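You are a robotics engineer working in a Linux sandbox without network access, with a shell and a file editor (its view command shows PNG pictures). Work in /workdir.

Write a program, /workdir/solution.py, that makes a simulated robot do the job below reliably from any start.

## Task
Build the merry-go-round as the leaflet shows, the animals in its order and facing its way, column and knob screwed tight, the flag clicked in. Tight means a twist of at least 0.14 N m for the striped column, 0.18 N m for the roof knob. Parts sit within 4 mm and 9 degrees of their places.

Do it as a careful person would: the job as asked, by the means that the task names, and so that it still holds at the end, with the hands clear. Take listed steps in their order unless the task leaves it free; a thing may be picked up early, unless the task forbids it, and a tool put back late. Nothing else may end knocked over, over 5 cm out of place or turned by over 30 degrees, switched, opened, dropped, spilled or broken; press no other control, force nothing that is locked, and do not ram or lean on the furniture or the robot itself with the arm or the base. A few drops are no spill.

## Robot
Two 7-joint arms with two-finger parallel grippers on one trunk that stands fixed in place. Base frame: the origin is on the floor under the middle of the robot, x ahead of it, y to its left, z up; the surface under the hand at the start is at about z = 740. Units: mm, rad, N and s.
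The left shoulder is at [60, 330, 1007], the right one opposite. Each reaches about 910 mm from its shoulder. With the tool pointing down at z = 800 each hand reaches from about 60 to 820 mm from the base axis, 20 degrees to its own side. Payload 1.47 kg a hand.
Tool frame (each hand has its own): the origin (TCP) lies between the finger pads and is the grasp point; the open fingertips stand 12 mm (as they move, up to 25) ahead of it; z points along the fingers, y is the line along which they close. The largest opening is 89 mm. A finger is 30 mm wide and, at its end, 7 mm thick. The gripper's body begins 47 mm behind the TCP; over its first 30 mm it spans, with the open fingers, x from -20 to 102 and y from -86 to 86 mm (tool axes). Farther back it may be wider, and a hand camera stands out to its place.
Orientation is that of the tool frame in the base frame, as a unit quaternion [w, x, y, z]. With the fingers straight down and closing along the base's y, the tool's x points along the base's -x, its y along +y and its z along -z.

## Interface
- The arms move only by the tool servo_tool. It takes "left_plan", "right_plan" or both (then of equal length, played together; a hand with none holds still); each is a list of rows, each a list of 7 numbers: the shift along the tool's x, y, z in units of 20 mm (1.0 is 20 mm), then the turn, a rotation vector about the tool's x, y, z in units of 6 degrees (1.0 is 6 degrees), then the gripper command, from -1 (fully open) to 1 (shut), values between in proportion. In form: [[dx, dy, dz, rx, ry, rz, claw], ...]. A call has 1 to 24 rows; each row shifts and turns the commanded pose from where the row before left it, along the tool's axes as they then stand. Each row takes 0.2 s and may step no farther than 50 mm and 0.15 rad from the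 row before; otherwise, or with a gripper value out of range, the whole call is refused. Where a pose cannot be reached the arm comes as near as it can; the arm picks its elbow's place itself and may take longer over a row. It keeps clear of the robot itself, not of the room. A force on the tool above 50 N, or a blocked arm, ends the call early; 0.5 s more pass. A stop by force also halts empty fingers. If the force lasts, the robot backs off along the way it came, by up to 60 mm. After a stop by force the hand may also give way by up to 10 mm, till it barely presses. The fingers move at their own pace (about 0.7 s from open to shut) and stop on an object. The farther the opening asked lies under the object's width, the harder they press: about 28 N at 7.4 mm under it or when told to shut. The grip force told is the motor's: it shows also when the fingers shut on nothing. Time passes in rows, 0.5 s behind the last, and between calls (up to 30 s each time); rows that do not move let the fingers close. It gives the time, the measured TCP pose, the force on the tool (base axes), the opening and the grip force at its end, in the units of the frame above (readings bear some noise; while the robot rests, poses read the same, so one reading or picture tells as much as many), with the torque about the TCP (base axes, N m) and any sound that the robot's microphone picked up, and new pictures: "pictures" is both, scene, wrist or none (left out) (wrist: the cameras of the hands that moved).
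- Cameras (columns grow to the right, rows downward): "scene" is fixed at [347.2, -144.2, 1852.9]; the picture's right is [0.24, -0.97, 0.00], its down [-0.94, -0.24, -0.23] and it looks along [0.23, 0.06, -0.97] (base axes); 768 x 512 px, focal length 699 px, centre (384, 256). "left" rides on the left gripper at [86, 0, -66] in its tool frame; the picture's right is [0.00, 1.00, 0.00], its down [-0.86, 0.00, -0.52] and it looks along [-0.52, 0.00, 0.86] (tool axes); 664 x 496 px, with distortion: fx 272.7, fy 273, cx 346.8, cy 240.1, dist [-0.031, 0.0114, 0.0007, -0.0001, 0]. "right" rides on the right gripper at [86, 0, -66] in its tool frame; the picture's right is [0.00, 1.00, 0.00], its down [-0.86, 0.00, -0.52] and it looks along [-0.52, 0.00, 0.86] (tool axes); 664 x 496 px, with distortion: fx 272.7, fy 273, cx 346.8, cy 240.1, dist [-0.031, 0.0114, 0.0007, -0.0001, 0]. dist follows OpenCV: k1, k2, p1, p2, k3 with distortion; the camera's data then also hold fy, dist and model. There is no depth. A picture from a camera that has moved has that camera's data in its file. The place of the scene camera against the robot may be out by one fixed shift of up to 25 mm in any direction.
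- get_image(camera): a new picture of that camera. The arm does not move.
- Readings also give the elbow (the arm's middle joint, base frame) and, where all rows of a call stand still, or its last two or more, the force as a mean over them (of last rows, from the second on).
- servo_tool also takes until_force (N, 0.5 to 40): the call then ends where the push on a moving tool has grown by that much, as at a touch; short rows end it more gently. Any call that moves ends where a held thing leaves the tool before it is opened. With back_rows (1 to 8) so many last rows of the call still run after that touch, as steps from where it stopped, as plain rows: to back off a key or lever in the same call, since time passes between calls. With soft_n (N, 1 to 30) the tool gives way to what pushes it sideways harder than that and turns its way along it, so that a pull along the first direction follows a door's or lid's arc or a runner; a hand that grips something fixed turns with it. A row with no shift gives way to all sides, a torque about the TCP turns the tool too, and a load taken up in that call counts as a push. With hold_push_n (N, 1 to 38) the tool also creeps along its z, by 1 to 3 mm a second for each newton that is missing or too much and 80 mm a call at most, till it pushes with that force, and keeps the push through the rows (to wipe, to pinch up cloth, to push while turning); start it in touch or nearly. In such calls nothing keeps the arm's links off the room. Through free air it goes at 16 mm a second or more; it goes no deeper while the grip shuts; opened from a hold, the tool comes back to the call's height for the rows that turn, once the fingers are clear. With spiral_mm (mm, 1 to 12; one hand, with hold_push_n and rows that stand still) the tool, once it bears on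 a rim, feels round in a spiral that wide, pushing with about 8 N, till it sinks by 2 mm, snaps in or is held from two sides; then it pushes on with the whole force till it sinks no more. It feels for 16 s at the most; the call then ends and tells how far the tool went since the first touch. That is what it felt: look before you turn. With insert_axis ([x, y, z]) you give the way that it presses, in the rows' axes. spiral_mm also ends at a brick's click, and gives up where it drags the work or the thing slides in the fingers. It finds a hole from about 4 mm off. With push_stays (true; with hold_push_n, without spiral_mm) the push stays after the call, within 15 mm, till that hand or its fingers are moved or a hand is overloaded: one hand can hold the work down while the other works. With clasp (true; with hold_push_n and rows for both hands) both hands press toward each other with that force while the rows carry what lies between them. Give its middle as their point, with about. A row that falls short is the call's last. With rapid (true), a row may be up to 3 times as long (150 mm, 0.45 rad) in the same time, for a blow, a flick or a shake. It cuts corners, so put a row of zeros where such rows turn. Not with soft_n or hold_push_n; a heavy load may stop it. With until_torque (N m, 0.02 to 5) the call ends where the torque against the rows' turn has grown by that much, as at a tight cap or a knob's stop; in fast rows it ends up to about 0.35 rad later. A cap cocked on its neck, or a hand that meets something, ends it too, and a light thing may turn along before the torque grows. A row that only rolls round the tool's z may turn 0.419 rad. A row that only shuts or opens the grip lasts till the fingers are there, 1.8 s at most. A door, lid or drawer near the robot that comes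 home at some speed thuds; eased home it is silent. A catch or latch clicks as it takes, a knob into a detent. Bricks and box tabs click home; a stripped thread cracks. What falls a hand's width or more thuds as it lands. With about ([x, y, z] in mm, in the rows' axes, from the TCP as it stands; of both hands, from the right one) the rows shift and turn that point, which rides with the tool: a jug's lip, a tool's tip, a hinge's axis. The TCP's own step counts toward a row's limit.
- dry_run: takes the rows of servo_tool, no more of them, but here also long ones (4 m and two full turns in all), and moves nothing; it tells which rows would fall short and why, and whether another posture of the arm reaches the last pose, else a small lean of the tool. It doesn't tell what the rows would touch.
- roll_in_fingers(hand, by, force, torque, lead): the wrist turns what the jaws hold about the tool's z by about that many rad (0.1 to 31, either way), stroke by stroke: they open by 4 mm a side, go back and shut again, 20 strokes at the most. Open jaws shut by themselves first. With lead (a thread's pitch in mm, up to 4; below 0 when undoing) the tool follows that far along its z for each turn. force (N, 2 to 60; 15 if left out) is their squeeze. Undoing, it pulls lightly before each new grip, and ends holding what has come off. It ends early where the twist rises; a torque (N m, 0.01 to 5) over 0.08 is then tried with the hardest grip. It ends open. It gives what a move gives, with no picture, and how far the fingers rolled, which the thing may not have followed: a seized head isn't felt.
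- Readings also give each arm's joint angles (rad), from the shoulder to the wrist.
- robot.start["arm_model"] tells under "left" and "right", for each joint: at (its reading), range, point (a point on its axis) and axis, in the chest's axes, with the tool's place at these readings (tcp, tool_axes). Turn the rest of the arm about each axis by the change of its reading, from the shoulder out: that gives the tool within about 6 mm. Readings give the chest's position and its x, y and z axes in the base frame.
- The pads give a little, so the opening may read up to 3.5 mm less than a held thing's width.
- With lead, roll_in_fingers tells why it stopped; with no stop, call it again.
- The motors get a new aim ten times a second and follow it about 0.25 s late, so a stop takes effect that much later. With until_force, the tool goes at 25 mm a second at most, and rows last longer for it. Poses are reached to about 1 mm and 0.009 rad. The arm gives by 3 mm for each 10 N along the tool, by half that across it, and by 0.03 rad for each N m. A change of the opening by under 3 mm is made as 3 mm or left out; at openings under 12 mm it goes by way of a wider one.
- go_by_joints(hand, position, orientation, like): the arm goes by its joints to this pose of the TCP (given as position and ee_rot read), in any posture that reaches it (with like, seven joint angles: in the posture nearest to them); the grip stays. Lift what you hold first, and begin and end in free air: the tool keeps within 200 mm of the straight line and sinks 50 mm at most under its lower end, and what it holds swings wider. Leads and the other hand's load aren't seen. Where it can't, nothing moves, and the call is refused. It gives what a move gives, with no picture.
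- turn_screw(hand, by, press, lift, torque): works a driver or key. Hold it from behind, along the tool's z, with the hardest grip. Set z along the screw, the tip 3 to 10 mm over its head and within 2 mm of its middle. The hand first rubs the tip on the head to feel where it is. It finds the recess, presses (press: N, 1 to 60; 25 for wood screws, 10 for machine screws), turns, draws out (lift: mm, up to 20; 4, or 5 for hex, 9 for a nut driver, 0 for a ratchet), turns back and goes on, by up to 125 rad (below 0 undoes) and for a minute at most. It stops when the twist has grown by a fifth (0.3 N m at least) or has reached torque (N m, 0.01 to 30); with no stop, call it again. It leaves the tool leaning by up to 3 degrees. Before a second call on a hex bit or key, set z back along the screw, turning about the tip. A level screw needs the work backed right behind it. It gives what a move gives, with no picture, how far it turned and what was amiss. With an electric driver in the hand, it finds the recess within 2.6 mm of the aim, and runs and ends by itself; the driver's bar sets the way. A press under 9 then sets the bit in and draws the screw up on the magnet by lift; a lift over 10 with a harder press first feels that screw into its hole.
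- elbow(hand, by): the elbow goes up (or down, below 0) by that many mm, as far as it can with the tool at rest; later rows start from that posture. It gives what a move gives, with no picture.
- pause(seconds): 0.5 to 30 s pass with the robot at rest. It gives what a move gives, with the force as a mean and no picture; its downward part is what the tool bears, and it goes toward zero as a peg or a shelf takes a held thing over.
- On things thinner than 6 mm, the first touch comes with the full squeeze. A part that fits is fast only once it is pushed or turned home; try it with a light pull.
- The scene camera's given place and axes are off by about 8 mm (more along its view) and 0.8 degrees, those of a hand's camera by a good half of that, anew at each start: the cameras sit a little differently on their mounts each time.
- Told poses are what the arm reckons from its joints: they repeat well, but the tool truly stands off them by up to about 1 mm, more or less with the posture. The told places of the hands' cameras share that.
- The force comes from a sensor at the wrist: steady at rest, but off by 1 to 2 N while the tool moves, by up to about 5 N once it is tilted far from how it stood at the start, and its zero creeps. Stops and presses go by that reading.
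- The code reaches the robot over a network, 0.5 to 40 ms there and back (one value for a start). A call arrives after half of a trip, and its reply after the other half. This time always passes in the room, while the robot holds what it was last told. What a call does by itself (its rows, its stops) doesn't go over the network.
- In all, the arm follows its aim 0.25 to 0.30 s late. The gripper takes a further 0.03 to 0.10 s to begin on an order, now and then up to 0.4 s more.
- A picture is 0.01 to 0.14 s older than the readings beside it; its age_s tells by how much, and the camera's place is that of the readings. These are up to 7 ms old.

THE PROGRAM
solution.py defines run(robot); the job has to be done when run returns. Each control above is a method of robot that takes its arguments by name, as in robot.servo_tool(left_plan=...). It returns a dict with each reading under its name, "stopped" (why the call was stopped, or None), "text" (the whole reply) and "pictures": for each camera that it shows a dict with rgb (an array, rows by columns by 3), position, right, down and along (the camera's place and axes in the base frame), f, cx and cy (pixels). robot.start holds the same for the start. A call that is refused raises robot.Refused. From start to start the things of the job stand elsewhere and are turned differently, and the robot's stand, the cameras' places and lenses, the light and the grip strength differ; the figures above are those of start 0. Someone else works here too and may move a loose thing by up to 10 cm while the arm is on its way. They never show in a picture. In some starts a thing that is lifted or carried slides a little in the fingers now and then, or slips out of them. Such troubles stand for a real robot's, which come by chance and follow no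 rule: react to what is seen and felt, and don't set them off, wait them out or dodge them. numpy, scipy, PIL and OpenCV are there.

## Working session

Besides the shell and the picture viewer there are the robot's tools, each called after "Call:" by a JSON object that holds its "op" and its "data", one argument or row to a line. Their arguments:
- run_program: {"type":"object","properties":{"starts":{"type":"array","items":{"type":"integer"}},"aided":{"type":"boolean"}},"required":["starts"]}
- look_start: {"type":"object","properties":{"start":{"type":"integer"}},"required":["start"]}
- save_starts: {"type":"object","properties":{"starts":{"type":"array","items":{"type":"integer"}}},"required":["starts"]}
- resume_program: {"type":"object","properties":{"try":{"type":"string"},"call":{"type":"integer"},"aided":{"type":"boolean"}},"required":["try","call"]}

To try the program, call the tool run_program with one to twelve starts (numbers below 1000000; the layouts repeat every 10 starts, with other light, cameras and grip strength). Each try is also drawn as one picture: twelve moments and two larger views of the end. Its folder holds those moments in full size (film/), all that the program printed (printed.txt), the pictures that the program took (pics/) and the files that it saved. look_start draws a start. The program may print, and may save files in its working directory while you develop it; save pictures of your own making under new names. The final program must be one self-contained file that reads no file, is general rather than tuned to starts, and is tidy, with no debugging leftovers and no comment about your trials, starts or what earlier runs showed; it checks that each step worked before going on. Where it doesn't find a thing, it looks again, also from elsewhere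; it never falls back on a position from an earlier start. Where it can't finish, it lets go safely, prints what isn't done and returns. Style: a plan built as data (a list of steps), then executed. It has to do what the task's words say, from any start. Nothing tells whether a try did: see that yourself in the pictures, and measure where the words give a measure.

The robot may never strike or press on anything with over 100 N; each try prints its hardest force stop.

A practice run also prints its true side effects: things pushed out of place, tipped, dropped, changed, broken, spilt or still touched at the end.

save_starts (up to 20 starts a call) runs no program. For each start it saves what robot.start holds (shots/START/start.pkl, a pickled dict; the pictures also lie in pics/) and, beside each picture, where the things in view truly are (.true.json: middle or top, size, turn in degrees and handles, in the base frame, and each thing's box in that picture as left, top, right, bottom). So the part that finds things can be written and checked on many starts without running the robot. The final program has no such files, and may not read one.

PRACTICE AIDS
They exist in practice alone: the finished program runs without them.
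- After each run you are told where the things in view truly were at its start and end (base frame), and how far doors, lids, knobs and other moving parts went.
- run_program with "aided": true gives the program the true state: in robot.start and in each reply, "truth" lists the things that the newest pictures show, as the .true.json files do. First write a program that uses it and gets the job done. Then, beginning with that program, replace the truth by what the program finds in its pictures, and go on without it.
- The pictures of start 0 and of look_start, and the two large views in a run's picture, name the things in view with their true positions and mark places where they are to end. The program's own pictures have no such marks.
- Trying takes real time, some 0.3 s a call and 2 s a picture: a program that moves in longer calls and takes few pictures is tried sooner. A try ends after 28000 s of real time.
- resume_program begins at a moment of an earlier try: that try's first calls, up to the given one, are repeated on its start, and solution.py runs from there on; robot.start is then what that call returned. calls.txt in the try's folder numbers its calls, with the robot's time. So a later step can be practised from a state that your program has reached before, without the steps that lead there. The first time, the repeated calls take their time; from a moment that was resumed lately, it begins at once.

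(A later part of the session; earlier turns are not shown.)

```bash
cd /workdir && cat dev/45_parts.py dev/70_table.py
```

```text
# ---------------------------------------------------------------------------------------------------- parts

ROUND, SQUARE, ONE_WAY = 0.0, math.pi / 2, 2 * math.pi


@dataclass(eq=False)
class Grip:
    """A way to take a part, in the part's own frame."""
    name: tuple
    tool: np.ndarray            # the hand's pose once the fingers have shut
    pick: np.ndarray            # its pose before: shutting may swivel the part square to the pads
    point: np.ndarray           # the middle between the pads
    width: float
    opening: float
    spare: float                # how much higher the part may be taken
    cost: float
    final: bool                 # good for fitting the part, not only for moving it

    def over_table(self, T):
        """This grip on a part at the pose T, raised till the fingers clear the table; None if too little is left."""
        short = max(0.0, TABLE_Z + 1.4 - min(lowest(T @ self.tool, self.width).min(), lowest(T @ self.pick, self.width).min(),
                                             lowest(T @ self.pick, self.opening).min()))
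        lift = T[2, :3] * short
        return None if short > self.spare else replace(self, tool=shifted(self.tool, lift), pick=shifted(self.pick, lift),
                                                       cost=self.cost + short / max(self.spare, 1))


def grips(point, width, bite, turns, tilts, best=0, spare=0, skews=((0, 0),), corner=False, final=range(-180, 180)):
    """Grips across a point that lies `bite` behind the fingertips, or at their lower corner; angles are in degrees.

    The camera's side is turned about the part's z by each of the turns, and the hand is tilted that way by each of the
    tilts.  Skews (yaw, roll) are what the hand may be out of square by as it shuts.
    """
    found, point = [], np.array(point, float)
    for turn, tilt, (yaw, roll) in itertools.product(turns, tilts, skews):
        R = hand_rotation(rad(turn), rad(tilt), rad(turn))
        aside, lean = (-11 * np.sign(tilt), rad(abs(tilt))) if corner else (0, 0)
        tool = pose(point - R @ (aside, 0, fingertip(width) - (bite - 4.5 * math.sin(lean)) / math.cos(lean)), R)
        pick = turned(tool, Z * rad(yaw) + level(rad(turn)) * rad(roll), point)
        skew = abs(yaw) + abs(roll)
        found.append(Grip((width, turn, tilt, yaw, roll), tool, pick, point, width, width + 14 + 0.6 * skew, spare,
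                          min(((tilt - best) / 25) ** 2, 3) + skew / 15, tilt in final))
    return found


@dataclass
class Kind:
    colours: tuple              # the first one marks it out
    period: float               # the turn about its z after which it looks the same
    rests: list                 # its own directions that point up as it is laid out ...
    falls: list = ()            # ... and those that may after a fall
    grips: list = ()
    lift: float = 0.0           # how high it stands over the table as it is laid out
    core: float = 0.0           # the radius of its shaft, which is not of its colours


ALL_ROUND, FOUR_SIDES = range(0, 360, 20), range(0, 360, 90)


def edge_stances(outline):
    """The directions that point up when a flat figure stands on its edge in any other way than on its feet."""
    moments, hull = cv2.moments(np.float32(outline)), cv2.convexHull(np.float32(outline))[:, 0]
    centre = np.array([moments['m10'], moments['m01']]) / moments['m00']
    feet = [a + unit(b - a) * ((centre - a) @ unit(b - a)) for a, b in zip(hull, np.roll(hull, 1, 0))
            if 4 < (centre - a) @ unit(b - a) < norm(b - a) - 4]
    return [unit((x, 0, z)) for x, z in centre - feet if abs(x) > 1]


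def animal_kind(name, colour):
    """An animal is fitted with the fingers on its flanks, and turned over with them on its chest and tail."""
    skews = list(itertools.product((0, 22, -22), (0, 14, -14)))
    body = [x for x, z in OUTLINES[name] if z < 39]
    middle, length = (min(body) + max(body)) / 2, round(np.ptp(body))
    return Kind((colour,), ONE_WAY, [Z], [Y, -Y, *edge_stances(OUTLINES[name])],
                grips((0, 0, 30), 20, 7, (0, 180), (-25, 0, 18, 36), 36, 3, skews)
                + grips((0, 0, 30), 20, 7, (0, 180), (-50, 50, -90, 90, -125, 125), 50, 3, final=())
                + [replace(grip, opening=FULL_GAP) for height, bite, tilts, spare in
                   ((15.5, 0, (57,), 0.6), (22, 6, (90, -90), 0), (22, 1, (-123, 147), 5))
                   for grip in grips((middle, 0, height), length, bite, (90, 270), tilts, spare=spare, final=())])


def upright_grips(height, width, bite, tilts=(0, 12, 24, -14), **options):
    return grips((0, 0, height), width, bite, ALL_ROUND, tilts, spare=1, corner=True, **options)


KINDS = {
    'base': Kind(('blue',), ROUND, [Z], core=9.5),
    'bearing ring': Kind(('white',), ROUND, [Z], [], upright_grips(5, 48, 3.2)),
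    'platform': Kind(('yellow',), SQUARE, [Z], [], upright_grips(26, 42, 7.5)),
    'column': Kind(('teal', 'white', 'green'), ROUND, [X], [Z],
                   grips((0, 0, 60), 32, 8, range(0, 360, 10), (60, 75, 90, 105, 120, -60, -90, -120), 84, 5), core=4.2),
    'pole': Kind(('yellow',), SQUARE, [Z], [unit((1, 0, -0.05))],
                 grips((0, 0, 99), 10, 12, FOUR_SIDES, (-25, -12, 0, 12, 25, 40, 55, 70, 90), -5)
                 + grips((0, 0, 96), 10, 3, FOUR_SIDES, (60, 75, 91), spare=7.5), lift=8),
    'pony': animal_kind('pony', 'white'),
    'elephant': animal_kind('elephant', 'blue'),
    'rabbit': animal_kind('rabbit', 'pink'),
    'lion': animal_kind('lion', 'orange'),
    'roof': Kind(('red', 'white'), ROUND, [Z], [], upright_grips(41, 36, 7)),
    'crown ring': Kind(('green',), ROUND, [Z], [], upright_grips(5, 42, 3.2)),
    'knob': Kind(('yellow',), ROUND, [Z], [X, unit((1e-3, 0, -1))],
                 upright_grips(12, 29, 8, (0, 15, 30, -15), final=(0,))
                 + grips((0, 0, 17.5), 29, 4, (180,), (57,), final=()) + grips((0, 0, 10.5), 29, 0, (0,), (-33,), final=())
                 + grips((0, 0, 10), 29, 6, (0, 180), (90, -90), final=())
                 + grips((0, 0, 9), 29, 2, (180,), (147,), spare=2, final=())
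                 + grips((0, 0, 9), 29, 2, (0,), (-123,), spare=2, final=())),
    'flag': Kind(('purple',), ONE_WAY, [unit((-0.21, 1, 0)), unit((-0.21, -1, 0))], [],
                 grips((0, 0, 27), 16, 5, (66, 78, 90, 270, 282, 294), (78, 90, 102), 90, 3)
                 + grips((0, 0, 27), 16, 5, (90, 102, 114, 246, 258, 270), (-78, -90, -102), -90, 3, final=()), core=3.2),
    'holder': Kind(('wood',), math.pi, [Z]),
    'leaflet': Kind(('white',), ONE_WAY, [Z]),
}


class Part:
    """A thing on the table: what it is, and where it was last seen."""

    def __init__(self, name, shape=None):
        self.name, self.shape, self.kind = name, shape or SHAPES[name], KINDS[name]
        self.plain = np.hypot(*self.shape.points[:, :2].T) < self.kind.core
        coloured = self.shape.points[~self.plain]
        self.heart, self.extents = (coloured.min(0) + coloured.max(0)) / 2, np.sort(np.ptp(coloured, axis=0))
        self.broad = self.shape.radius > 90     # in a hand, it blocks the view of that hand's camera
        self.pose = None
        self.lost_at = None     # the spot of the table over which it was lost; till it is examined, it may lie any way
        self.built = False      # it is in its place in the toy
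        self.slot = None        # for a pole or an animal, the platform's hole that it took; they count anticlockwise
        self.turns = 0.0        # how often it has been turned on its thread

    @property
    def middle(self):
        return apply(self.pose, self.heart)

    @property
    def racked(self):
        return self.kind.lift > 0 and self.pose[2, 2] > 0.98

    @property
    def stances(self):
        return [self.resting(up) for up in (*self.kind.rests, *(() if self.lost_at is None else self.kind.falls))]

    def lose(self):
        self.lost_at = np.r_[self.middle[:2], TABLE_Z]
        self.pose, self.built, self.slot, self.turns = None, False, None, 0.0

    def resting(self, up):
        """A pose in which it rests on the table with its own direction `up` pointing up."""
        R = rot(turn_between(up, Z))
        return pose((0, 0, TABLE_Z - (self.shape.corners @ R[2]).min() + (self.kind.lift if up[2] > 0.99 else 0)), R)

    def ups(self):
        """Directions of its own, spread over all that make a difference to how it looks when they point up."""
        if self.kind.period == ONE_WAY:
            return [level(2.4 * k) * math.sqrt(1 - z * z) + Z * z for k, z in enumerate(np.linspace(-0.98, 0.98, 50))]
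        return [level(roll) * math.sin(angle) + Z * math.cos(angle)
                for roll in {0, self.kind.period / 2} for angle in np.linspace(0.01, 3.13, 13)]

    def moved(self, T, point, yaw=0.0):
        """The pose T, turned about the vertical and slid along the table till the part's middle is over the point."""
        heart = apply(T, self.heart)
        return shifted(turned(T, Z * yaw, heart), np.r_[point[:2] - heart[:2], 0])

    def yaws(self, T):
        """The turns about the vertical by which it would look different from what it does at the pose T."""
        period = self.kind.period if abs(T[2, 2]) > 0.98 else ONE_WAY
        count = {ROUND: 1, SQUARE: 13}.get(period, 24)
        return wrap(np.arange(count) * period / count, period or 1)

    def clutches(self):
        """Rough grips on it, whichever way it lies; they are good enough to shift it a little."""
        found, bottom = [], apply(self.pose, self.shape.corners)[:, 2].min()
        for turn, height in itertools.product(ALL_ROUND, sorted({bottom, max(bottom, self.middle[2] - 6)})):
            frame = inv(self.pose) @ pose(np.r_[self.middle[:2], height], rot(Z * rad(turn)))
            x, y, _ = apply(inv(frame), self.shape.cloud).T
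            low, high = y[np.abs(x) < 25].min(), y[np.abs(x) < 25].max()
            if high - low < FULL_GAP - 14:
                found += [replace(grip, name=(turn, *grip.name), tool=frame @ grip.tool, pick=frame @ grip.pick,
                                  cost=grip.cost + (height > bottom))
                          for grip in grips((0, (low + high) / 2, 0), round(high - low), 0, (0,), (0, 25, 42, 55),
                                            spare=20, corner=True, final=())]
        return found

    def presses(self, space):
        """Poses of the shut fingertips just over it, leaning any way; pressed down, they can drag it along the table."""
        found, cloud = [], apply(self.pose, self.shape.cloud)
        leans = [(0, 0), (25, 0), (25, 180), (45, 0), (62, 0), (20, 90), (20, -90), (38, 90), (38, -90), (45, 45), (45, -45)]
        for share, facing, (tilt, side) in itertools.product((0, 0.35, -0.35), range(0, 360, 30), leans):
            spot = apply(self.pose, self.heart + Z * share * max(self.extents[2] - 30, 0))[:2]
            top = (cloud[:, 2] - 5 * np.maximum(np.linalg.norm(cloud[:, :2] - spot, axis=1) - 8, 0)).max()
            R = hand_rotation(rad(facing), rad(tilt), rad(facing + side))
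            tip = np.r_[np.sign(R[2, :2].round(3)) * (-14, -6), fingertip(0)]
            touch = pose(np.r_[spot, top] - R @ tip, R)
            T, room = inv(self.pose) @ shifted(touch, Z * 7), space.hand_room(touch, 0)
            if room > 7:
                found.append(Grip((share, facing, tilt, side), T, T, self.heart, 0, 0, 0,
                                  1.5 + 16 / room + tilt / 60 + 2 * abs(share), False))
        return found


# ---------------------------------------------------------------------------------------------------- the table

NUDGE = 150.0               # how far from where it was a part is looked for first


class Table:
    """What is known of the things on the table, kept up to date from pictures."""

    def __init__(self, names):
        self.parts = [Part(name) for name in names]

    def __getitem__(self, name):
        return next(part for part in self.parts if part.name == name)

    def all(self, name, built):
        return [part for part in self.parts if part.name == name and part.built == built]

    @property
    def toy(self):
        return [part for part in self.parts if part.built]

    @property
    def riders(self):
        """The parts that turn with the platform."""
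        return [part for part in self.toy if part.name == 'platform' or part.slot is not None]

    @property
    def missing(self):
        return [part for part in self.parts if part.pose is None]

    def clouds(self, *without):
        return [apply(part.pose, part.shape.cloud) for part in self.parts if part.pose is not None and part not in without]

    def carry(self, parts, change):
        for part in parts:
            part.pose = change @ part.pose

    def spin(self, angle):
        self.carry(self.riders, turned(np.eye(4), Z * angle, self['platform'].pose[:3, 3]))

    def discover(self, views):
        """Looks in the pictures for the parts whose places are not known."""
        for name in dict.fromkeys(part.name for part in self.missing if part.name not in ('leaflet', 'holder')):
            wanted = [part for part in self.missing if part.name == name]
            for part, T in zip(wanted, find(views, wanted[0], wanted[0].stances, self.parts, len(wanted))):
                part.pose = T
        poles, holder = self.all('pole', built=False), self['holder']
        if holder.pose is None and sum(pole.pose is not None for pole in poles) == 4:
            holder.pose = find_holder(views, holder, poles, self.parts)[0]
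            for pole in poles:
                pole.pose = pose(pole.pose[:3, 3], holder.pose[:3, :3])

    def examine(self, views, part):
        """Makes out in pictures from close by how a part lies that was found from afar; tells whether it is there."""
        rough, part.pose = part.pose, None
        self.discover(views)
        if part.pose is None and views:
            T, score = polish(views, part, rough, self.parts, True)
            part.pose = T if score > FOUND else None
        return part.pose is not None

    def relocate(self, view, part):
        """Measures a loose part anew, at its old place or near it; tells whether the picture shows it."""
        best = settle([view], part, part.pose, self.parts, 3, True)
        if best[1] < (SEEN if part.name == 'pole' else 0.78):
            rivals = [locate([view], part, part.pose, self.parts, 9, True)]
            rivals += [search([view], part, T, self.parts, present=True) for T in find([view], part, [part.pose], self.parts, 3, True)]
            best = max([best] + [(T, score - 0.05) for T, score in rivals if apart(T, part.pose)[0] < NUDGE],
                       key=lambda result: result[1])
        part.pose = best[0] if best[1] > SEEN - 0.04 else part.pose
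        return best[1] > SEEN - 0.04

    def review(self, view, *but):
        """Follows up the loose parts that are no longer where the picture should show them."""
        for part in self.parts:
            if part.pose is None or part.built or part in but or part.name in ('leaflet', 'holder'):
                continue
            plain_sight = view.scale(part.middle) > 0.55 and Edges(view, part, part.pose, self.parts).share > 0.8
            if plain_sight and search([view], part, part.pose, self.parts, 4, present=True)[1] < SEEN - 0.1:
                self.relocate(view, part)

    def track_toy(self, view, ignore=0.0):
        """Measures where the toy stands and how its platform is turned; shifts of less than `ignore` are left out."""
        broad = [part for part in self.toy if part.name in ('base', 'platform', 'roof')]
        anchor = broad[-1] if broad[-1].name != 'roof' or view.eye[2, 3] > broad[-1].pose[2, 3] + 40 else broad[-2]
        poles = self.all('pole', built=True) * (anchor.name == 'platform')
        model = Part('platform', platform_shape(tuple(pole.slot for pole in poles))) if poles else anchor
        others = [part for part in self.parts if part is not anchor and part not in poles]
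        T, score = settle([view], model, anchor.pose, others, 4, True)
        if score < 0.86:
            rivals = [locate([view], model, anchor.pose, others, 10, True)]
            if score < 0.7:
                rivals += [search([view], model, T, others, present=True) for T in
                           find([view], model, [anchor.pose], [part for part in others if not part.built], 1, True)]
            T, score = max([(T, score + 0.03)] + rivals, key=lambda result: result[1])
        if score > SEEN and apart(anchor.pose, T)[0] > ignore:
            self.move_toy(anchor, T)
            if 0 < len(poles) < 4:
                self.move_toy(anchor, refine([view], anchor, on_table(anchor.pose), self.parts, (2, 1.5)))
        if score > SEEN and poles:
            self.track_riders(view)
        return score > SEEN

    def track_riders(self, view):
        """The platform looks the same after a quarter turn: only what stands on it tells which way round it is."""
        riders, weights = [part for part in self.riders if part.slot is not None], [0.2, 0, 0, 0]
        for quarter in range(4):
            scores = [search([view], part, part.pose, self.parts, 2, present=True)[1] for part in riders]
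            weights[quarter] += sum(score - 0.45 for score in scores if score)
            self.spin(SQUARE)
        self.spin(SQUARE * np.argmax(weights) * (len(riders) != 4))

    def move_toy(self, anchor, T):
        self.carry(self.toy, pose(np.r_[T[:2, 3] - anchor.pose[:2, 3], 0]))
        if anchor.name == 'platform':
            self.spin(wrap(heading(T[:, 0]) - heading(anchor.pose[:, 0]), SQUARE))

    def track_upright(self, view, part):
        """Measures how a pole leans, or else the toy's place by this part; tells how well the picture bears that out."""
        lean, play = 0.002, 1.5
        if part.name == 'pole':
            lean, play, part.pose = 0.025, 0.3, self['platform'].pose @ hole(part.slot) @ pose(Z * POLE_FOOT)
        guess = Guess(part.pose, part.pose @ pose(Z * 8), (play, play, 0.4, lean, lean, 0.015))
        T = refine([view], part, guess, self.parts, (5, 3.5, 2.5, 1.5))
        score = search([view], part, T, self.parts, present=True)[1]
        if score > SEEN and part.name == 'pole':
            part.pose = T
        elif score > SEEN and part.slot is None and Edges(view, part, T, self.parts).share > 0.6:
            self.carry(self.toy, pose(np.r_[(apply(T, part.heart) - part.middle)[:2], 0]))
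        return score

    def track_load(self, view):
        """Measures how the part sits in the hand; tells how far it has slid.

        A slide straight down is readily believed; any other takes a clear gain in the picture, a swivel a clearer one.
        """
        arm, part = view.arm, view.arm.load
        frame, believed = view.tool @ pose(apply(arm.hold, arm.grip.point)), view.tool @ arm.hold

        def fit(T, slide=0.5, swivel=0.004):
            return refine([view], part, Guess(T, frame, (slide, 0.3, slide, 0.004, swivel, 0.01)), ())

        part.pose, thin = fit(believed), 0.2 * (part.name == 'pole')
        sunk = fit(max((shifted(believed, -Z * depth) for depth in (3, 4.5, 6, 7.5, 9, 11)),
                       key=lambda T: advantage(view, part, T, part.pose, 1)))
        tries = {angle: search([view], part, turned(believed, view.tool[:3, 1] * rad(angle), frame[:3, 3]), (), 8,
                               view.tool[:3, [0, 2]].T, True) for angle in range(-20, 21, 4)}
        slid, swivelled = fit(tries[0][0], 4), fit(max(tries.values(), key=lambda result: result[1])[0], 4, 0.08)
        for rival, pixels, margin in ((sunk, 1, 0.1), (slid, 2, 0.15 + thin), (swivelled, 2, 0.35 + thin)):
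            if advantage(view, part, rival, part.pose, pixels) > margin:
                part.pose = rival
        arm.hold = inv(view.tool) @ part.pose
        return apart(believed, part.pose)
```

```bash
cd /workdir && cat dev/40_arm.py dev/30_gripper.py dev/trace.py
```

```text
# ---------------------------------------------------------------------------------------------------- the arms

class Trouble(Exception):
    """A step did not work out; it may be tried again."""


class Dropped(Trouble):
    """A part has left the fingers."""


class Moved(Trouble):
    """A thing is no longer where it was."""


def hand_rotation(facing, tilt=0.0, toward=0.0):
    """The hand pointing down with its camera on the side `facing`, then tilted to point along the heading `toward`."""
    return rot(np.cross(level(toward), Z) * tilt) @ np.c_[level(facing), np.cross(level(facing), Z), -Z]


class Kinematics:
    """One arm's geometry, used to tell which poses it takes with ease and to sweep it from one to the next."""

    LOW = np.array([-2.9, -1.7, -1.5, 0.68, -2.2, -1.5, -2.85])
    HIGH = np.array([2.9, 1.7, 1.5, 2.9, 2.2, 2.7, 2.85])

    def __init__(self, start, side):
        model, chest = start['arm_model'][side], pose(start['chest position'], np.transpose(start['chest axes']))
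        self.at = np.array(model['at'])
        self.points, self.axes = apply(chest, model['point']), unit(np.array(model['axis']) @ chest[:3, :3].T)
        self.tool = chest @ pose(model['tcp'], Rotation.from_matrix(np.transpose(model['tool_axes'])).as_matrix())
        self.shoulder = self.points[0]

    def forward(self, q):
        """Tool poses, and the joints' places and axes, for rows of joint angles."""
        T, points, axes = np.tile(np.eye(4), (len(q), 1, 1)), [], []
        for k in range(7):
            axes.append(T[:, :3, :3] @ self.axes[k])
            points.append(T[:, :3, :3] @ self.points[k] + T[:, :3, 3])
            T[:, :3, :3] = T[:, :3, :3] @ Rotation.from_rotvec(np.outer(q[:, k] - self.at[k], self.axes[k])).as_matrix()
            T[:, :3, 3] = points[-1] - T[:, :3, :3] @ self.points[k]
        return T @ self.tool, np.stack(points, 1), np.stack(axes, 1)

    def solve(self, poses):
        """Joint angles with the elbow up for each pose, and the strain they mean (inf where it is out of reach)."""
        poses = np.array(poses)
        wrist = poses[:, :3, 3] - 247 * poses[:, :3, 2] - self.shoulder
        q = np.tile([0, 0.2, 0, 1.4, 0, 0.8, 0], (len(poses), 1))
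        q[:, 0] = np.arctan2(wrist[:, 1], wrist[:, 0]) * np.sign(self.axes[0, 2])
        pull = 1e-4 * np.array([0, 0, 3, 0, 1, 0, 0])
        for damping in np.geomspace(0.1, 2e-4, 22):
            T, points, axes = self.forward(q)
            turn = Rotation.from_matrix(poses[:, :3, :3] @ T[:, :3, :3].transpose(0, 2, 1)).as_rotvec()
            error = np.c_[(poses[:, :3, 3] - T[:, :3, 3]) / 200, turn]
            J = np.concatenate([np.cross(axes, T[:, None, :3, 3] - points) / 200, axes], 2)
            step = np.linalg.solve(J @ J.transpose(0, 2, 1) + np.diag(pull + damping),
                                   J @ error[..., None] - (pull * q)[..., None])[..., 0]
            q += step / np.maximum(1, np.abs(step).max(1, keepdims=True) / 0.6)
            q[:, :6], q[:, 6] = np.clip(q[:, :6], self.LOW[:6], self.HIGH[:6]), wrap(q[:, 6])
        strain = ((q[:, 6] / 2.6) ** 4 + (q[:, 4] / 1.6) ** 4 + q[:, 2] ** 2 + ((q[:, 3] - 1.8) / 1.1) ** 6
                  + (np.maximum(-q[:, 5] - 0.9, 0) / 0.6) ** 2)
        reached = (np.linalg.norm(error, axis=1) < 0.004) & (np.abs(q[:, 6]) < self.HIGH[6])
        return q, np.where(reached, strain, np.inf)

    def sweep(self, A, B, qa, qb):
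        """Poses from A to B along which the joints turn evenly."""
        shares = np.linspace(0, 1, 3 + int(np.abs(qb - qa).max() / 0.11))
        poses = self.forward(qa + np.outer(shares, qb - qa))[0]
        first, last = inv(poses[0]) @ A, inv(poses[-1]) @ B
        return [T @ blend(first, last, share) for T, share in zip(poses[1:], shares[1:])]


def line(A, B, step=40.0):
    """Poses in a straight line from A (left out) to B."""
    count = max(1, math.ceil(norm(B[:3, 3] - A[:3, 3]) / step), math.ceil(norm(rotvec(inv(A) @ B)) / 0.14))
    return [blend(A, B, (k + 1) / count) for k in range(count)]


class Arm:
    """One arm with its hand: the latest readings, and the calls that move it."""

    def __init__(self, robot, side):
        self.robot, self.side, self.reply = robot, side, robot.start
        self.outward = 1 if side == 'left' else -1
        self.joints = Kinematics(robot.start, side)
        self.home = pose((380, 400 * self.outward, 1100), hand_rotation(-self.outward, rad(55), -self.outward))
        self.aim = self.tool                # the commanded pose, from which rows count
        self.opening = self.gap             # the commanded gap
        self.mount = np.eye(4)              # how the camera sits off its told place
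        self.gain = None                    # the camera's colour balance
        self.load = self.grip = None        # the part in the hand, how it was taken ...
        self.hold = self.taken_from = None  # ... its pose in the tool frame, and the one it had on the table
        self.sounds = []                    # what has been heard since it was taken

    def read(self, name):
        return np.array(self.reply[f'{self.side}_{name}'], float)

    @property
    def tool(self):
        return pose(self.read('position'), Rotation.from_quat(np.roll(self.read('ee_rot'), -1)).as_matrix())

    @property
    def gap(self):
        return float(self.read('finger_gap'))

    def rows(self, poses):
        claw = float(np.clip(1 - 2 * self.opening / FULL_GAP, -1, 1))
        steps = [inv(A) @ B for A, B in zip([self.aim] + poses, poses)]
        return [[*(step[:3, 3] / 20).tolist(), *(rotvec(step) / rad(6)).tolist(), claw] for step in steps]

    def can_follow(self, poses):
        poses = poses[::-math.ceil(len(poses) / 24)][::-1]
        try:
            return 'fall short' not in self.robot.dry_run(**{f'{self.side}_plan': self.rows(poses)})['text']
        except self.robot.Refused:
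            return False

    def note(self, reply):
        self.reply = reply
        self.aim = self.tool
        self.sounds += re.findall(r'heard: (.*)', reply['text'])
        if self.load:
            self.load.pose = self.tool @ self.hold
            if self.gap < self.grip.width - 4.5:
                part, self.load = self.load, None
                part.lose()
                raise Dropped(f'the {part.name} slipped out of the fingers')

    def servo(self, poses, **options):
        self.note(self.robot.servo_tool(**{f'{self.side}_plan': self.rows(poses)}, **options))
        short = 'out of reach' in self.reply['text']
        if not (short or self.reply['stopped'] or 'hold_push_n' in options):
            self.aim = poses[-1]
        return not self.reply['stopped'] and not (short and apart(self.tool, poses[-1])[0] > 8)

    def follow(self, poses, **options):
        """Goes through the poses, gently with a load; tells whether it got to the last."""
        poses = [T for A, B in zip([self.aim] + poses, poses) for T in line(A, B, 20 if self.load else 48)]
        return all(self.servo(poses[k:k + 24], **options) for k in range(0, len(poses), 24))

    def go(self, poses, **options):
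        """Goes through poses in free air."""
        if not self.follow(poses + poses[-1:], **options):
            raise Trouble(f'the {self.side} hand was stopped on its way')

    def correct(self, goal):
        """Makes up for what the tool is off a pose that it has just been sent to."""
        self.servo([goal @ inv(self.tool) @ self.aim] * 2)

    def relax(self):
        """Takes the strain off an arm that has given way to what it pushes on."""
        if apart(self.aim, self.tool)[0] > 2.5:
            self.follow([self.tool] * 2)

    def shift(self, offset, step=40.0, **options):
        return self.follow(line(self.aim, shifted(self.aim, offset), step), **options)

    def set_gap(self, gap):
        self.opening = gap
        self.servo([self.aim])

    def do(self, control, **arguments):
        """One of the robot's own routines for this hand."""
        try:
            self.note(getattr(self.robot, control)(hand=self.side, **arguments))
        except self.robot.Refused as refusal:
            raise Trouble(f'the {self.side} arm cannot do that: {refusal}') from None
        return self.reply['text']

    def raise_elbow(self):
        """The elbow tends to sink as the tool travels, which would in the end leave the arm in a cramped posture."""
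        for _ in range(2):
            off = norm(self.read('elbow') - self.joints.forward(self.joints.solve([self.aim])[0])[1][0, 3])
            if off > 45:
                self.do('elbow', by=min(2 * off, 250))

    def swing(self, goal):
        """Goes by the joints, into the easiest posture for the goal."""
        self.do('go_by_joints', position=goal[:3, 3].tolist(), like=self.joints.solve([goal])[0][0].tolist(),
                orientation=np.roll(Rotation.from_matrix(goal[:3, :3]).as_quat(), 1).tolist())

    def look(self):
        return View(self, self.robot.get_image(camera=self.side)['pictures'][self.side])


# ---------------------------------------------------------------------------------------------------- the gripper

FULL_GAP = 88.9


def fingertip(gap):
    """How far the fingertips stand ahead of the TCP: they swing on links of 55 mm."""
    return math.sqrt(55.0 ** 2 - (gap / 2 - 8.9) ** 2) - 30.2


def hand_boxes(gap):
    """Boxes (lowest and highest corner, tool frame) round the hand; the first two are the finger pads."""
    y, tip = gap / 2, fingertip(gap)
    finger = [(15.5, y, y + 7, tip - 40, tip), (9, y + 4, y + 13, tip - 40, tip - 5),
              (14, y, y + 17, tip - 58, tip - 37), (12, y + 10, y + 34, tip - 68, tip - 46),
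              (8, 20, 52 + 0.39 * gap, -100, tip - 56), (14, min(y + 3, 14), y + 10, -70, tip - 56)]
    boxes = [((-x, min(s * y0, s * y1), z0), (x, max(s * y0, s * y1), z1))
             for x, y0, y1, z0, z1 in finger for s in (1, -1)]
    return np.array(boxes + [((-21, -47, -80), (28, 47, -47)), ((-34, -54, -160), (38, 54, -74)),
                             ((-58, -22, -130), (-30, 22, -84)), ((68, -16, -96), (104, 16, -54)),
                             ((30, -8, -160), (100, 8, -84)), ((-48, -48, -300), (48, 48, -150))], float)


def lowest(T, gap):
    """The height of the lowest corner of each of the hand's boxes."""
    boxes = hand_boxes(gap)
    return T[2, 3] + np.minimum(boxes[:, 0] * T[2, :3], boxes[:, 1] * T[2, :3]).sum(1)


def box_corners(box):
    return np.array(list(itertools.product(*box.T)))


def box_distances(boxes, points):
    """Distance of each point from each box, below 0 inside."""
    outside = np.abs(points[:, None] - boxes.mean(1)) - (boxes[:, 1] - boxes[:, 0]) / 2
    return np.linalg.norm(np.maximum(outside, 0), axis=2) + np.minimum(outside.max(2), 0)




# ---- development trace (not part of the final program)
import pickle, time, traceback
np.set_printoptions(suppress=True, linewidth=200, precision=1)
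DEV = dict(depth=0, n=0, truth={}, t0=time.process_time(), pics=0)
TRUE_NAMES = {'merry-go-round base': 'base', 'round platform': 'platform', 'square pole': 'pole', 'striped roof': 'roof', 'striped column': 'column', 'roof knob': 'knob', 'peg flag': 'flag'}
def log(*a):
    with open('log.txt', 'a') as f: print(f"{DEV['n']:4d}" + ' ' * DEV['depth'], *a, file=f)
def extra(l): return ' | '.join(x.split('; the commanded pose')[0][:170] for x in l['text'].split('\n') if not x.startswith(('left_', 'right_', 'chest', 'time', 'pictures', 'truth')) and 'joints allow' not in x)
def brief(v):
    if isinstance(v, Arm): return v.side[0].upper()
    if isinstance(v, Part): return v.name
    if isinstance(v, Step): return v.part
    if isinstance(v, Grip): return str(v.name)
    if isinstance(v, Site): return f"site({v.host and v.host.name},{v.slot})"
    if isinstance(v, Choice): return f'{v.cost:.1f} {brief(v.arm)} {brief(v.grip)} {brief(v.site)} spin {v.spin}'
    if isinstance(v, View): return 'v%d' % v.number
    if isinstance(v, np.ndarray) and v.shape == (4, 4): return f'{v[:3, 3].round().astype(int)}z{(v[:3, 2] * 10).round().astype(int)}x{(v[:3, 0] * 10).round().astype(int)}'
    if isinstance(v, float): return f'{v:.2f}'
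    if isinstance(v, tuple) and len(v) < 4: return '(' + ','.join(map(brief, v)) + ')'
    if isinstance(v, list): return f'[{len(v)}]'
    return str(v)[:60]
def off(part):
    ts = [t for t in DEV['truth'].get(part.name, [])]
    if part.pose is None or not ts: return ''
    c = apply(part.pose, part.shape.corners); mid = apply(part.pose, part.shape.middle)
    t = min(ts, key=lambda t: norm(np.array(t['centre']) - mid))
    return f"{part.name} off {mid - t['centre']} yaw {np.degrees(wrap(heading(part.pose[:, 0]) - rad(t['yaw']), part.kind.period or 1e-9)):.0f} tilt {t['tilt']}/{np.degrees(math.acos(min(1, part.pose[2, 2]))):.1f}"
def traced(cls, name, after=None, quiet=False):
    f = getattr(cls, name)
    def g(self, *a, **k):
        if not quiet: log(name, *map(brief, a))
        DEV['depth'] += 1
        try:
            r = f(self, *a, **k)
        except Trouble as e:
            if not hasattr(e, 'told'): e.told = 1; log('!!', type(e).__name__, e)
            raise
        finally:
            DEV['depth'] -= 1
        if quiet: log(name, *map(brief, a), '->', brief(r), after(self, *a) if after else '')
        return r
    setattr(cls, name, g)
for _n in 'calibrate_camera inspect pick line_up enter lower turn_tight make_handy relay spin straddle recover confirm seek look_round haul set_down'.split():
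    if hasattr(Builder, _n): traced(Builder, _n)
traced(Builder, 'sink', lambda s, a, site, b: f'h {site.height(a.load):.1f} F {a.read("contact_force")}', True); traced(Builder, "arrange", quiet=True); traced(Builder, 'lookout', quiet=True); traced(Builder, 'starts_thread', lambda s, a: f'{a.tool[:3, 3]} F {a.read("contact_force")}', True); traced(Builder, 'push_home', quiet=True)
traced(Table, 'relocate', lambda s, v, p: off(p), True); traced(Table, 'track_upright', lambda s, v, p: off(p), True)
traced(Table, 'track_load', lambda s, v: off(v.arm.load), True); traced(Table, 'track_toy', lambda s, v: off(s['platform'] if s['platform'].built else s['base']), True)
traced(Table, 'discover', lambda s, *a: ([(p.name, [(t['centre'], t['tilt']) for t in DEV['truth'].get(p.name, [])][:4 if p.lost_at is not None else 0]) for p in s.missing], [(off(p), p.middle.round()) for p in s.parts if p.lost_at is not None and p.pose is not None]), True)
_travel = Builder.travel
def travel(self, arm, goal):
    try: _travel(self, arm, goal)
    except Trouble as e: log('travel failed', brief(arm), brief(arm.aim), brief(goal), arm.read('joint angles'), e); raise
Builder.travel = travel
_look = Arm.look
def look(self):
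    v = _look(self); v.number = DEV['n']; DEV['pics'] += 1
    if self.load and DEV['truth'].get(self.load.name):
        t = min(DEV['truth'][self.load.name], key=lambda t: norm(np.array(t['centre']) - self.load.middle)); c = apply(inv(self.tool), t['centre'])
        if DEV.get('held') is not self.taken_from: DEV['held'], DEV['c'] = self.taken_from, apply(self.hold, self.load.shape.middle)
        if norm(c - DEV['c']) > 2.2: log('?? SLID', self.load.name, c - DEV['c'], 'down is', -self.tool[2, :3], 'tilt', t['tilt'])
        DEV['c'] = c
    pickle.dump(dict(DEV['picture'][self.side], tool=self.tool, gap=self.gap, side=self.side, truth=DEV['raw'], mount=self.mount, gain=self.gain, load=self.load and (self.load.name, self.hold, vars(self.grip)), parts=[(p.name, p.pose, p.built, p.slot) for p in DEV['builder'].table.parts]), open(f'v{v.number}.pkl', 'wb'))
    return v
Arm.look = look
class Spy:
    def __init__(s, robot): s.robot = robot; s.start = robot.start; s.Refused = robot.Refused
    def __getattr__(s, name):
        def call(**k):
            DEV['n'] += 1; r = getattr(s.robot, name)(**k)
            if name == 'get_image':
                DEV['picture'], DEV['raw'] = r['pictures'], r.get('truth'); DEV['truth'] = {}
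                for t in r.get('truth') or []: DEV['truth'].setdefault(TRUE_NAMES.get(t['name'], t['name'].replace('wooden ', '')), []).append(t)
            elif name == 'elbow': log('elbow', k['hand'][0], round(k['by']), np.array(r[k['hand'] + '_joint angles']))
            elif name == 'dry_run':
                if 'fall short' in r['text']: log('dry', r['text'][:200].replace('\n', ' '))
            else:
                side = k.get('hand') or ('left' if 'left_plan' in k else 'right'); e = extra(r).replace('the force on the tool changed by as much as was asked', 'touch')
                if e or name != 'servo_tool' or 'hold_push_n' in k or DEV.get('e'): log(name[:5], side[0], np.array(r[side + '_position']), 'F', np.array(r[side + '_contact_force']), 'gap', r[side + '_finger_gap'], e)
                DEV['e'] = 'touch' in e
            DEV['time'] = r.get('time', DEV.get('time'))
            if (DEV['time'] or 0) > DEV.get('until', 600): log('!! time cap'); print('time cap'); raise SystemExit
            return r
        return call
_attempt = Builder.attempt
def attempt(self, job):
    step = job.step; number = [k for k, s in enumerate(PLAN) if s is step][0]
    if number < DEV.get('skip', 0) and not job.tries:
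        job.part, job.fast, job.checked, job.tries, job.arm = self.table.all(step.part, built=True)[max(0, number - 3) * (step.part == 'pole')], True, True, 1, self.arms[0]
        return
    if not job.tries:
        state = dict(step=number, parts=[(p.pose, p.built, p.slot) for p in self.table.parts], arms=[(a.mount, a.gain, a.opening) for a in self.arms], n=DEV['n'], time=DEV.get('time'))
        pickle.dump(state, open(f'state{number}.pkl', 'wb'))
        log(f"== step {number} {step.part} t={DEV.get('time')} cpu={time.process_time() - DEV['t0']:.0f} pics={DEV['pics']}")
        if number >= STOP: raise SystemExit
        DEV['until'] = (DEV.get('time') or 1e5) + 1100
    try: _attempt(self, job)
    except Trouble: raise
    except Exception: log('!! Error', traceback.format_exc()); raise
Builder.attempt = attempt
_survey = Builder.survey
def survey(self):
    DEV['builder'] = self
    if RESUME:
        state = pickle.loads(RESUME); DEV['skip'], DEV['n'] = state['step'], state['n']; DEV['time'] = state.get('time')
        for p, v in zip(self.table.parts, state['parts']): p.pose, p.built, p.slot = v
        for a, v in zip(self.arms, state['arms']): a.mount, a.gain, a.opening = v
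        return
    _survey(self)
    for a in self.arms: log('mount', a.mount[:3, 3], np.degrees(rotvec(a.mount)))
Builder.survey = survey
_run = run
def run(robot):
    try: _run(Spy(robot))
    except SystemExit: pass
    except Exception: log(traceback.format_exc()); print(traceback.format_exc()[-300:])
    log(f"== end t={DEV.get('time')} cpu={time.process_time() - DEV['t0']:.0f} pics={DEV['pics']}")
BASES = np.array([[809, -43, 553, -39, 723, 103], [838, 8, 611, -50, 758, 199], [834, 25, 590, -29, 745, 234], [819, -178, 588, -65, 735, 150], [841, -28, 555, -31, 733, 243], [830, 53, 590, -30, 749, 188], [828, -31, 517, -12, 743, 121], [812, -62, 623, -166, 731, 110], [806, -100, 579, -52, 748, 249], [841, 151, 530, 76, 764, 305]])
_servo = Arm.servo
def servo(arm, poses, **options):
    if arm.load and DROP and not options:
        base = DEV['builder'].table['base'].pose[:3, 3]
        todo = DEV.setdefault('drops', DROP.get('L%d' % np.linalg.norm(BASES - np.ravel([DEV['builder'].table[n].pose[:2, 3] for n in ('leaflet', 'base', 'holder')]), axis=1).argmin(), '').split(','))
        rng = np.random.default_rng(int(arm.taken_from[0, 3] * 100))
        far = rng.uniform(0.1, 0.9) * min(500, norm((arm.taken_from[:3, 3] - base)[:2]))
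        ks = [k for k, T in enumerate(poses) if norm((apply(T @ arm.hold, arm.load.heart) - apply(arm.taken_from, arm.load.heart))[:2]) > far]
        if arm.load.name in todo and ks:
            todo.remove(arm.load.name); _servo(arm, poses[:ks[0] + 1]); log('?? practice drop', arm.load.name, arm.load.middle)
            tilt = arm.aim[:3, 1] * rng.uniform(-0.25, 0.25) * (0.4 if arm.load.broad else 1)
            _servo(arm, line(arm.aim, turned(arm.aim, tilt, arm.load.middle)))
            arm.opening = arm.gap + 12; _servo(arm, [arm.aim]); arm.opening = 0; _servo(arm, [arm.aim])
            if arm.load: raise Trouble('practice drop failed')
    return _servo(arm, poses, **options)
Arm.servo = servo
```

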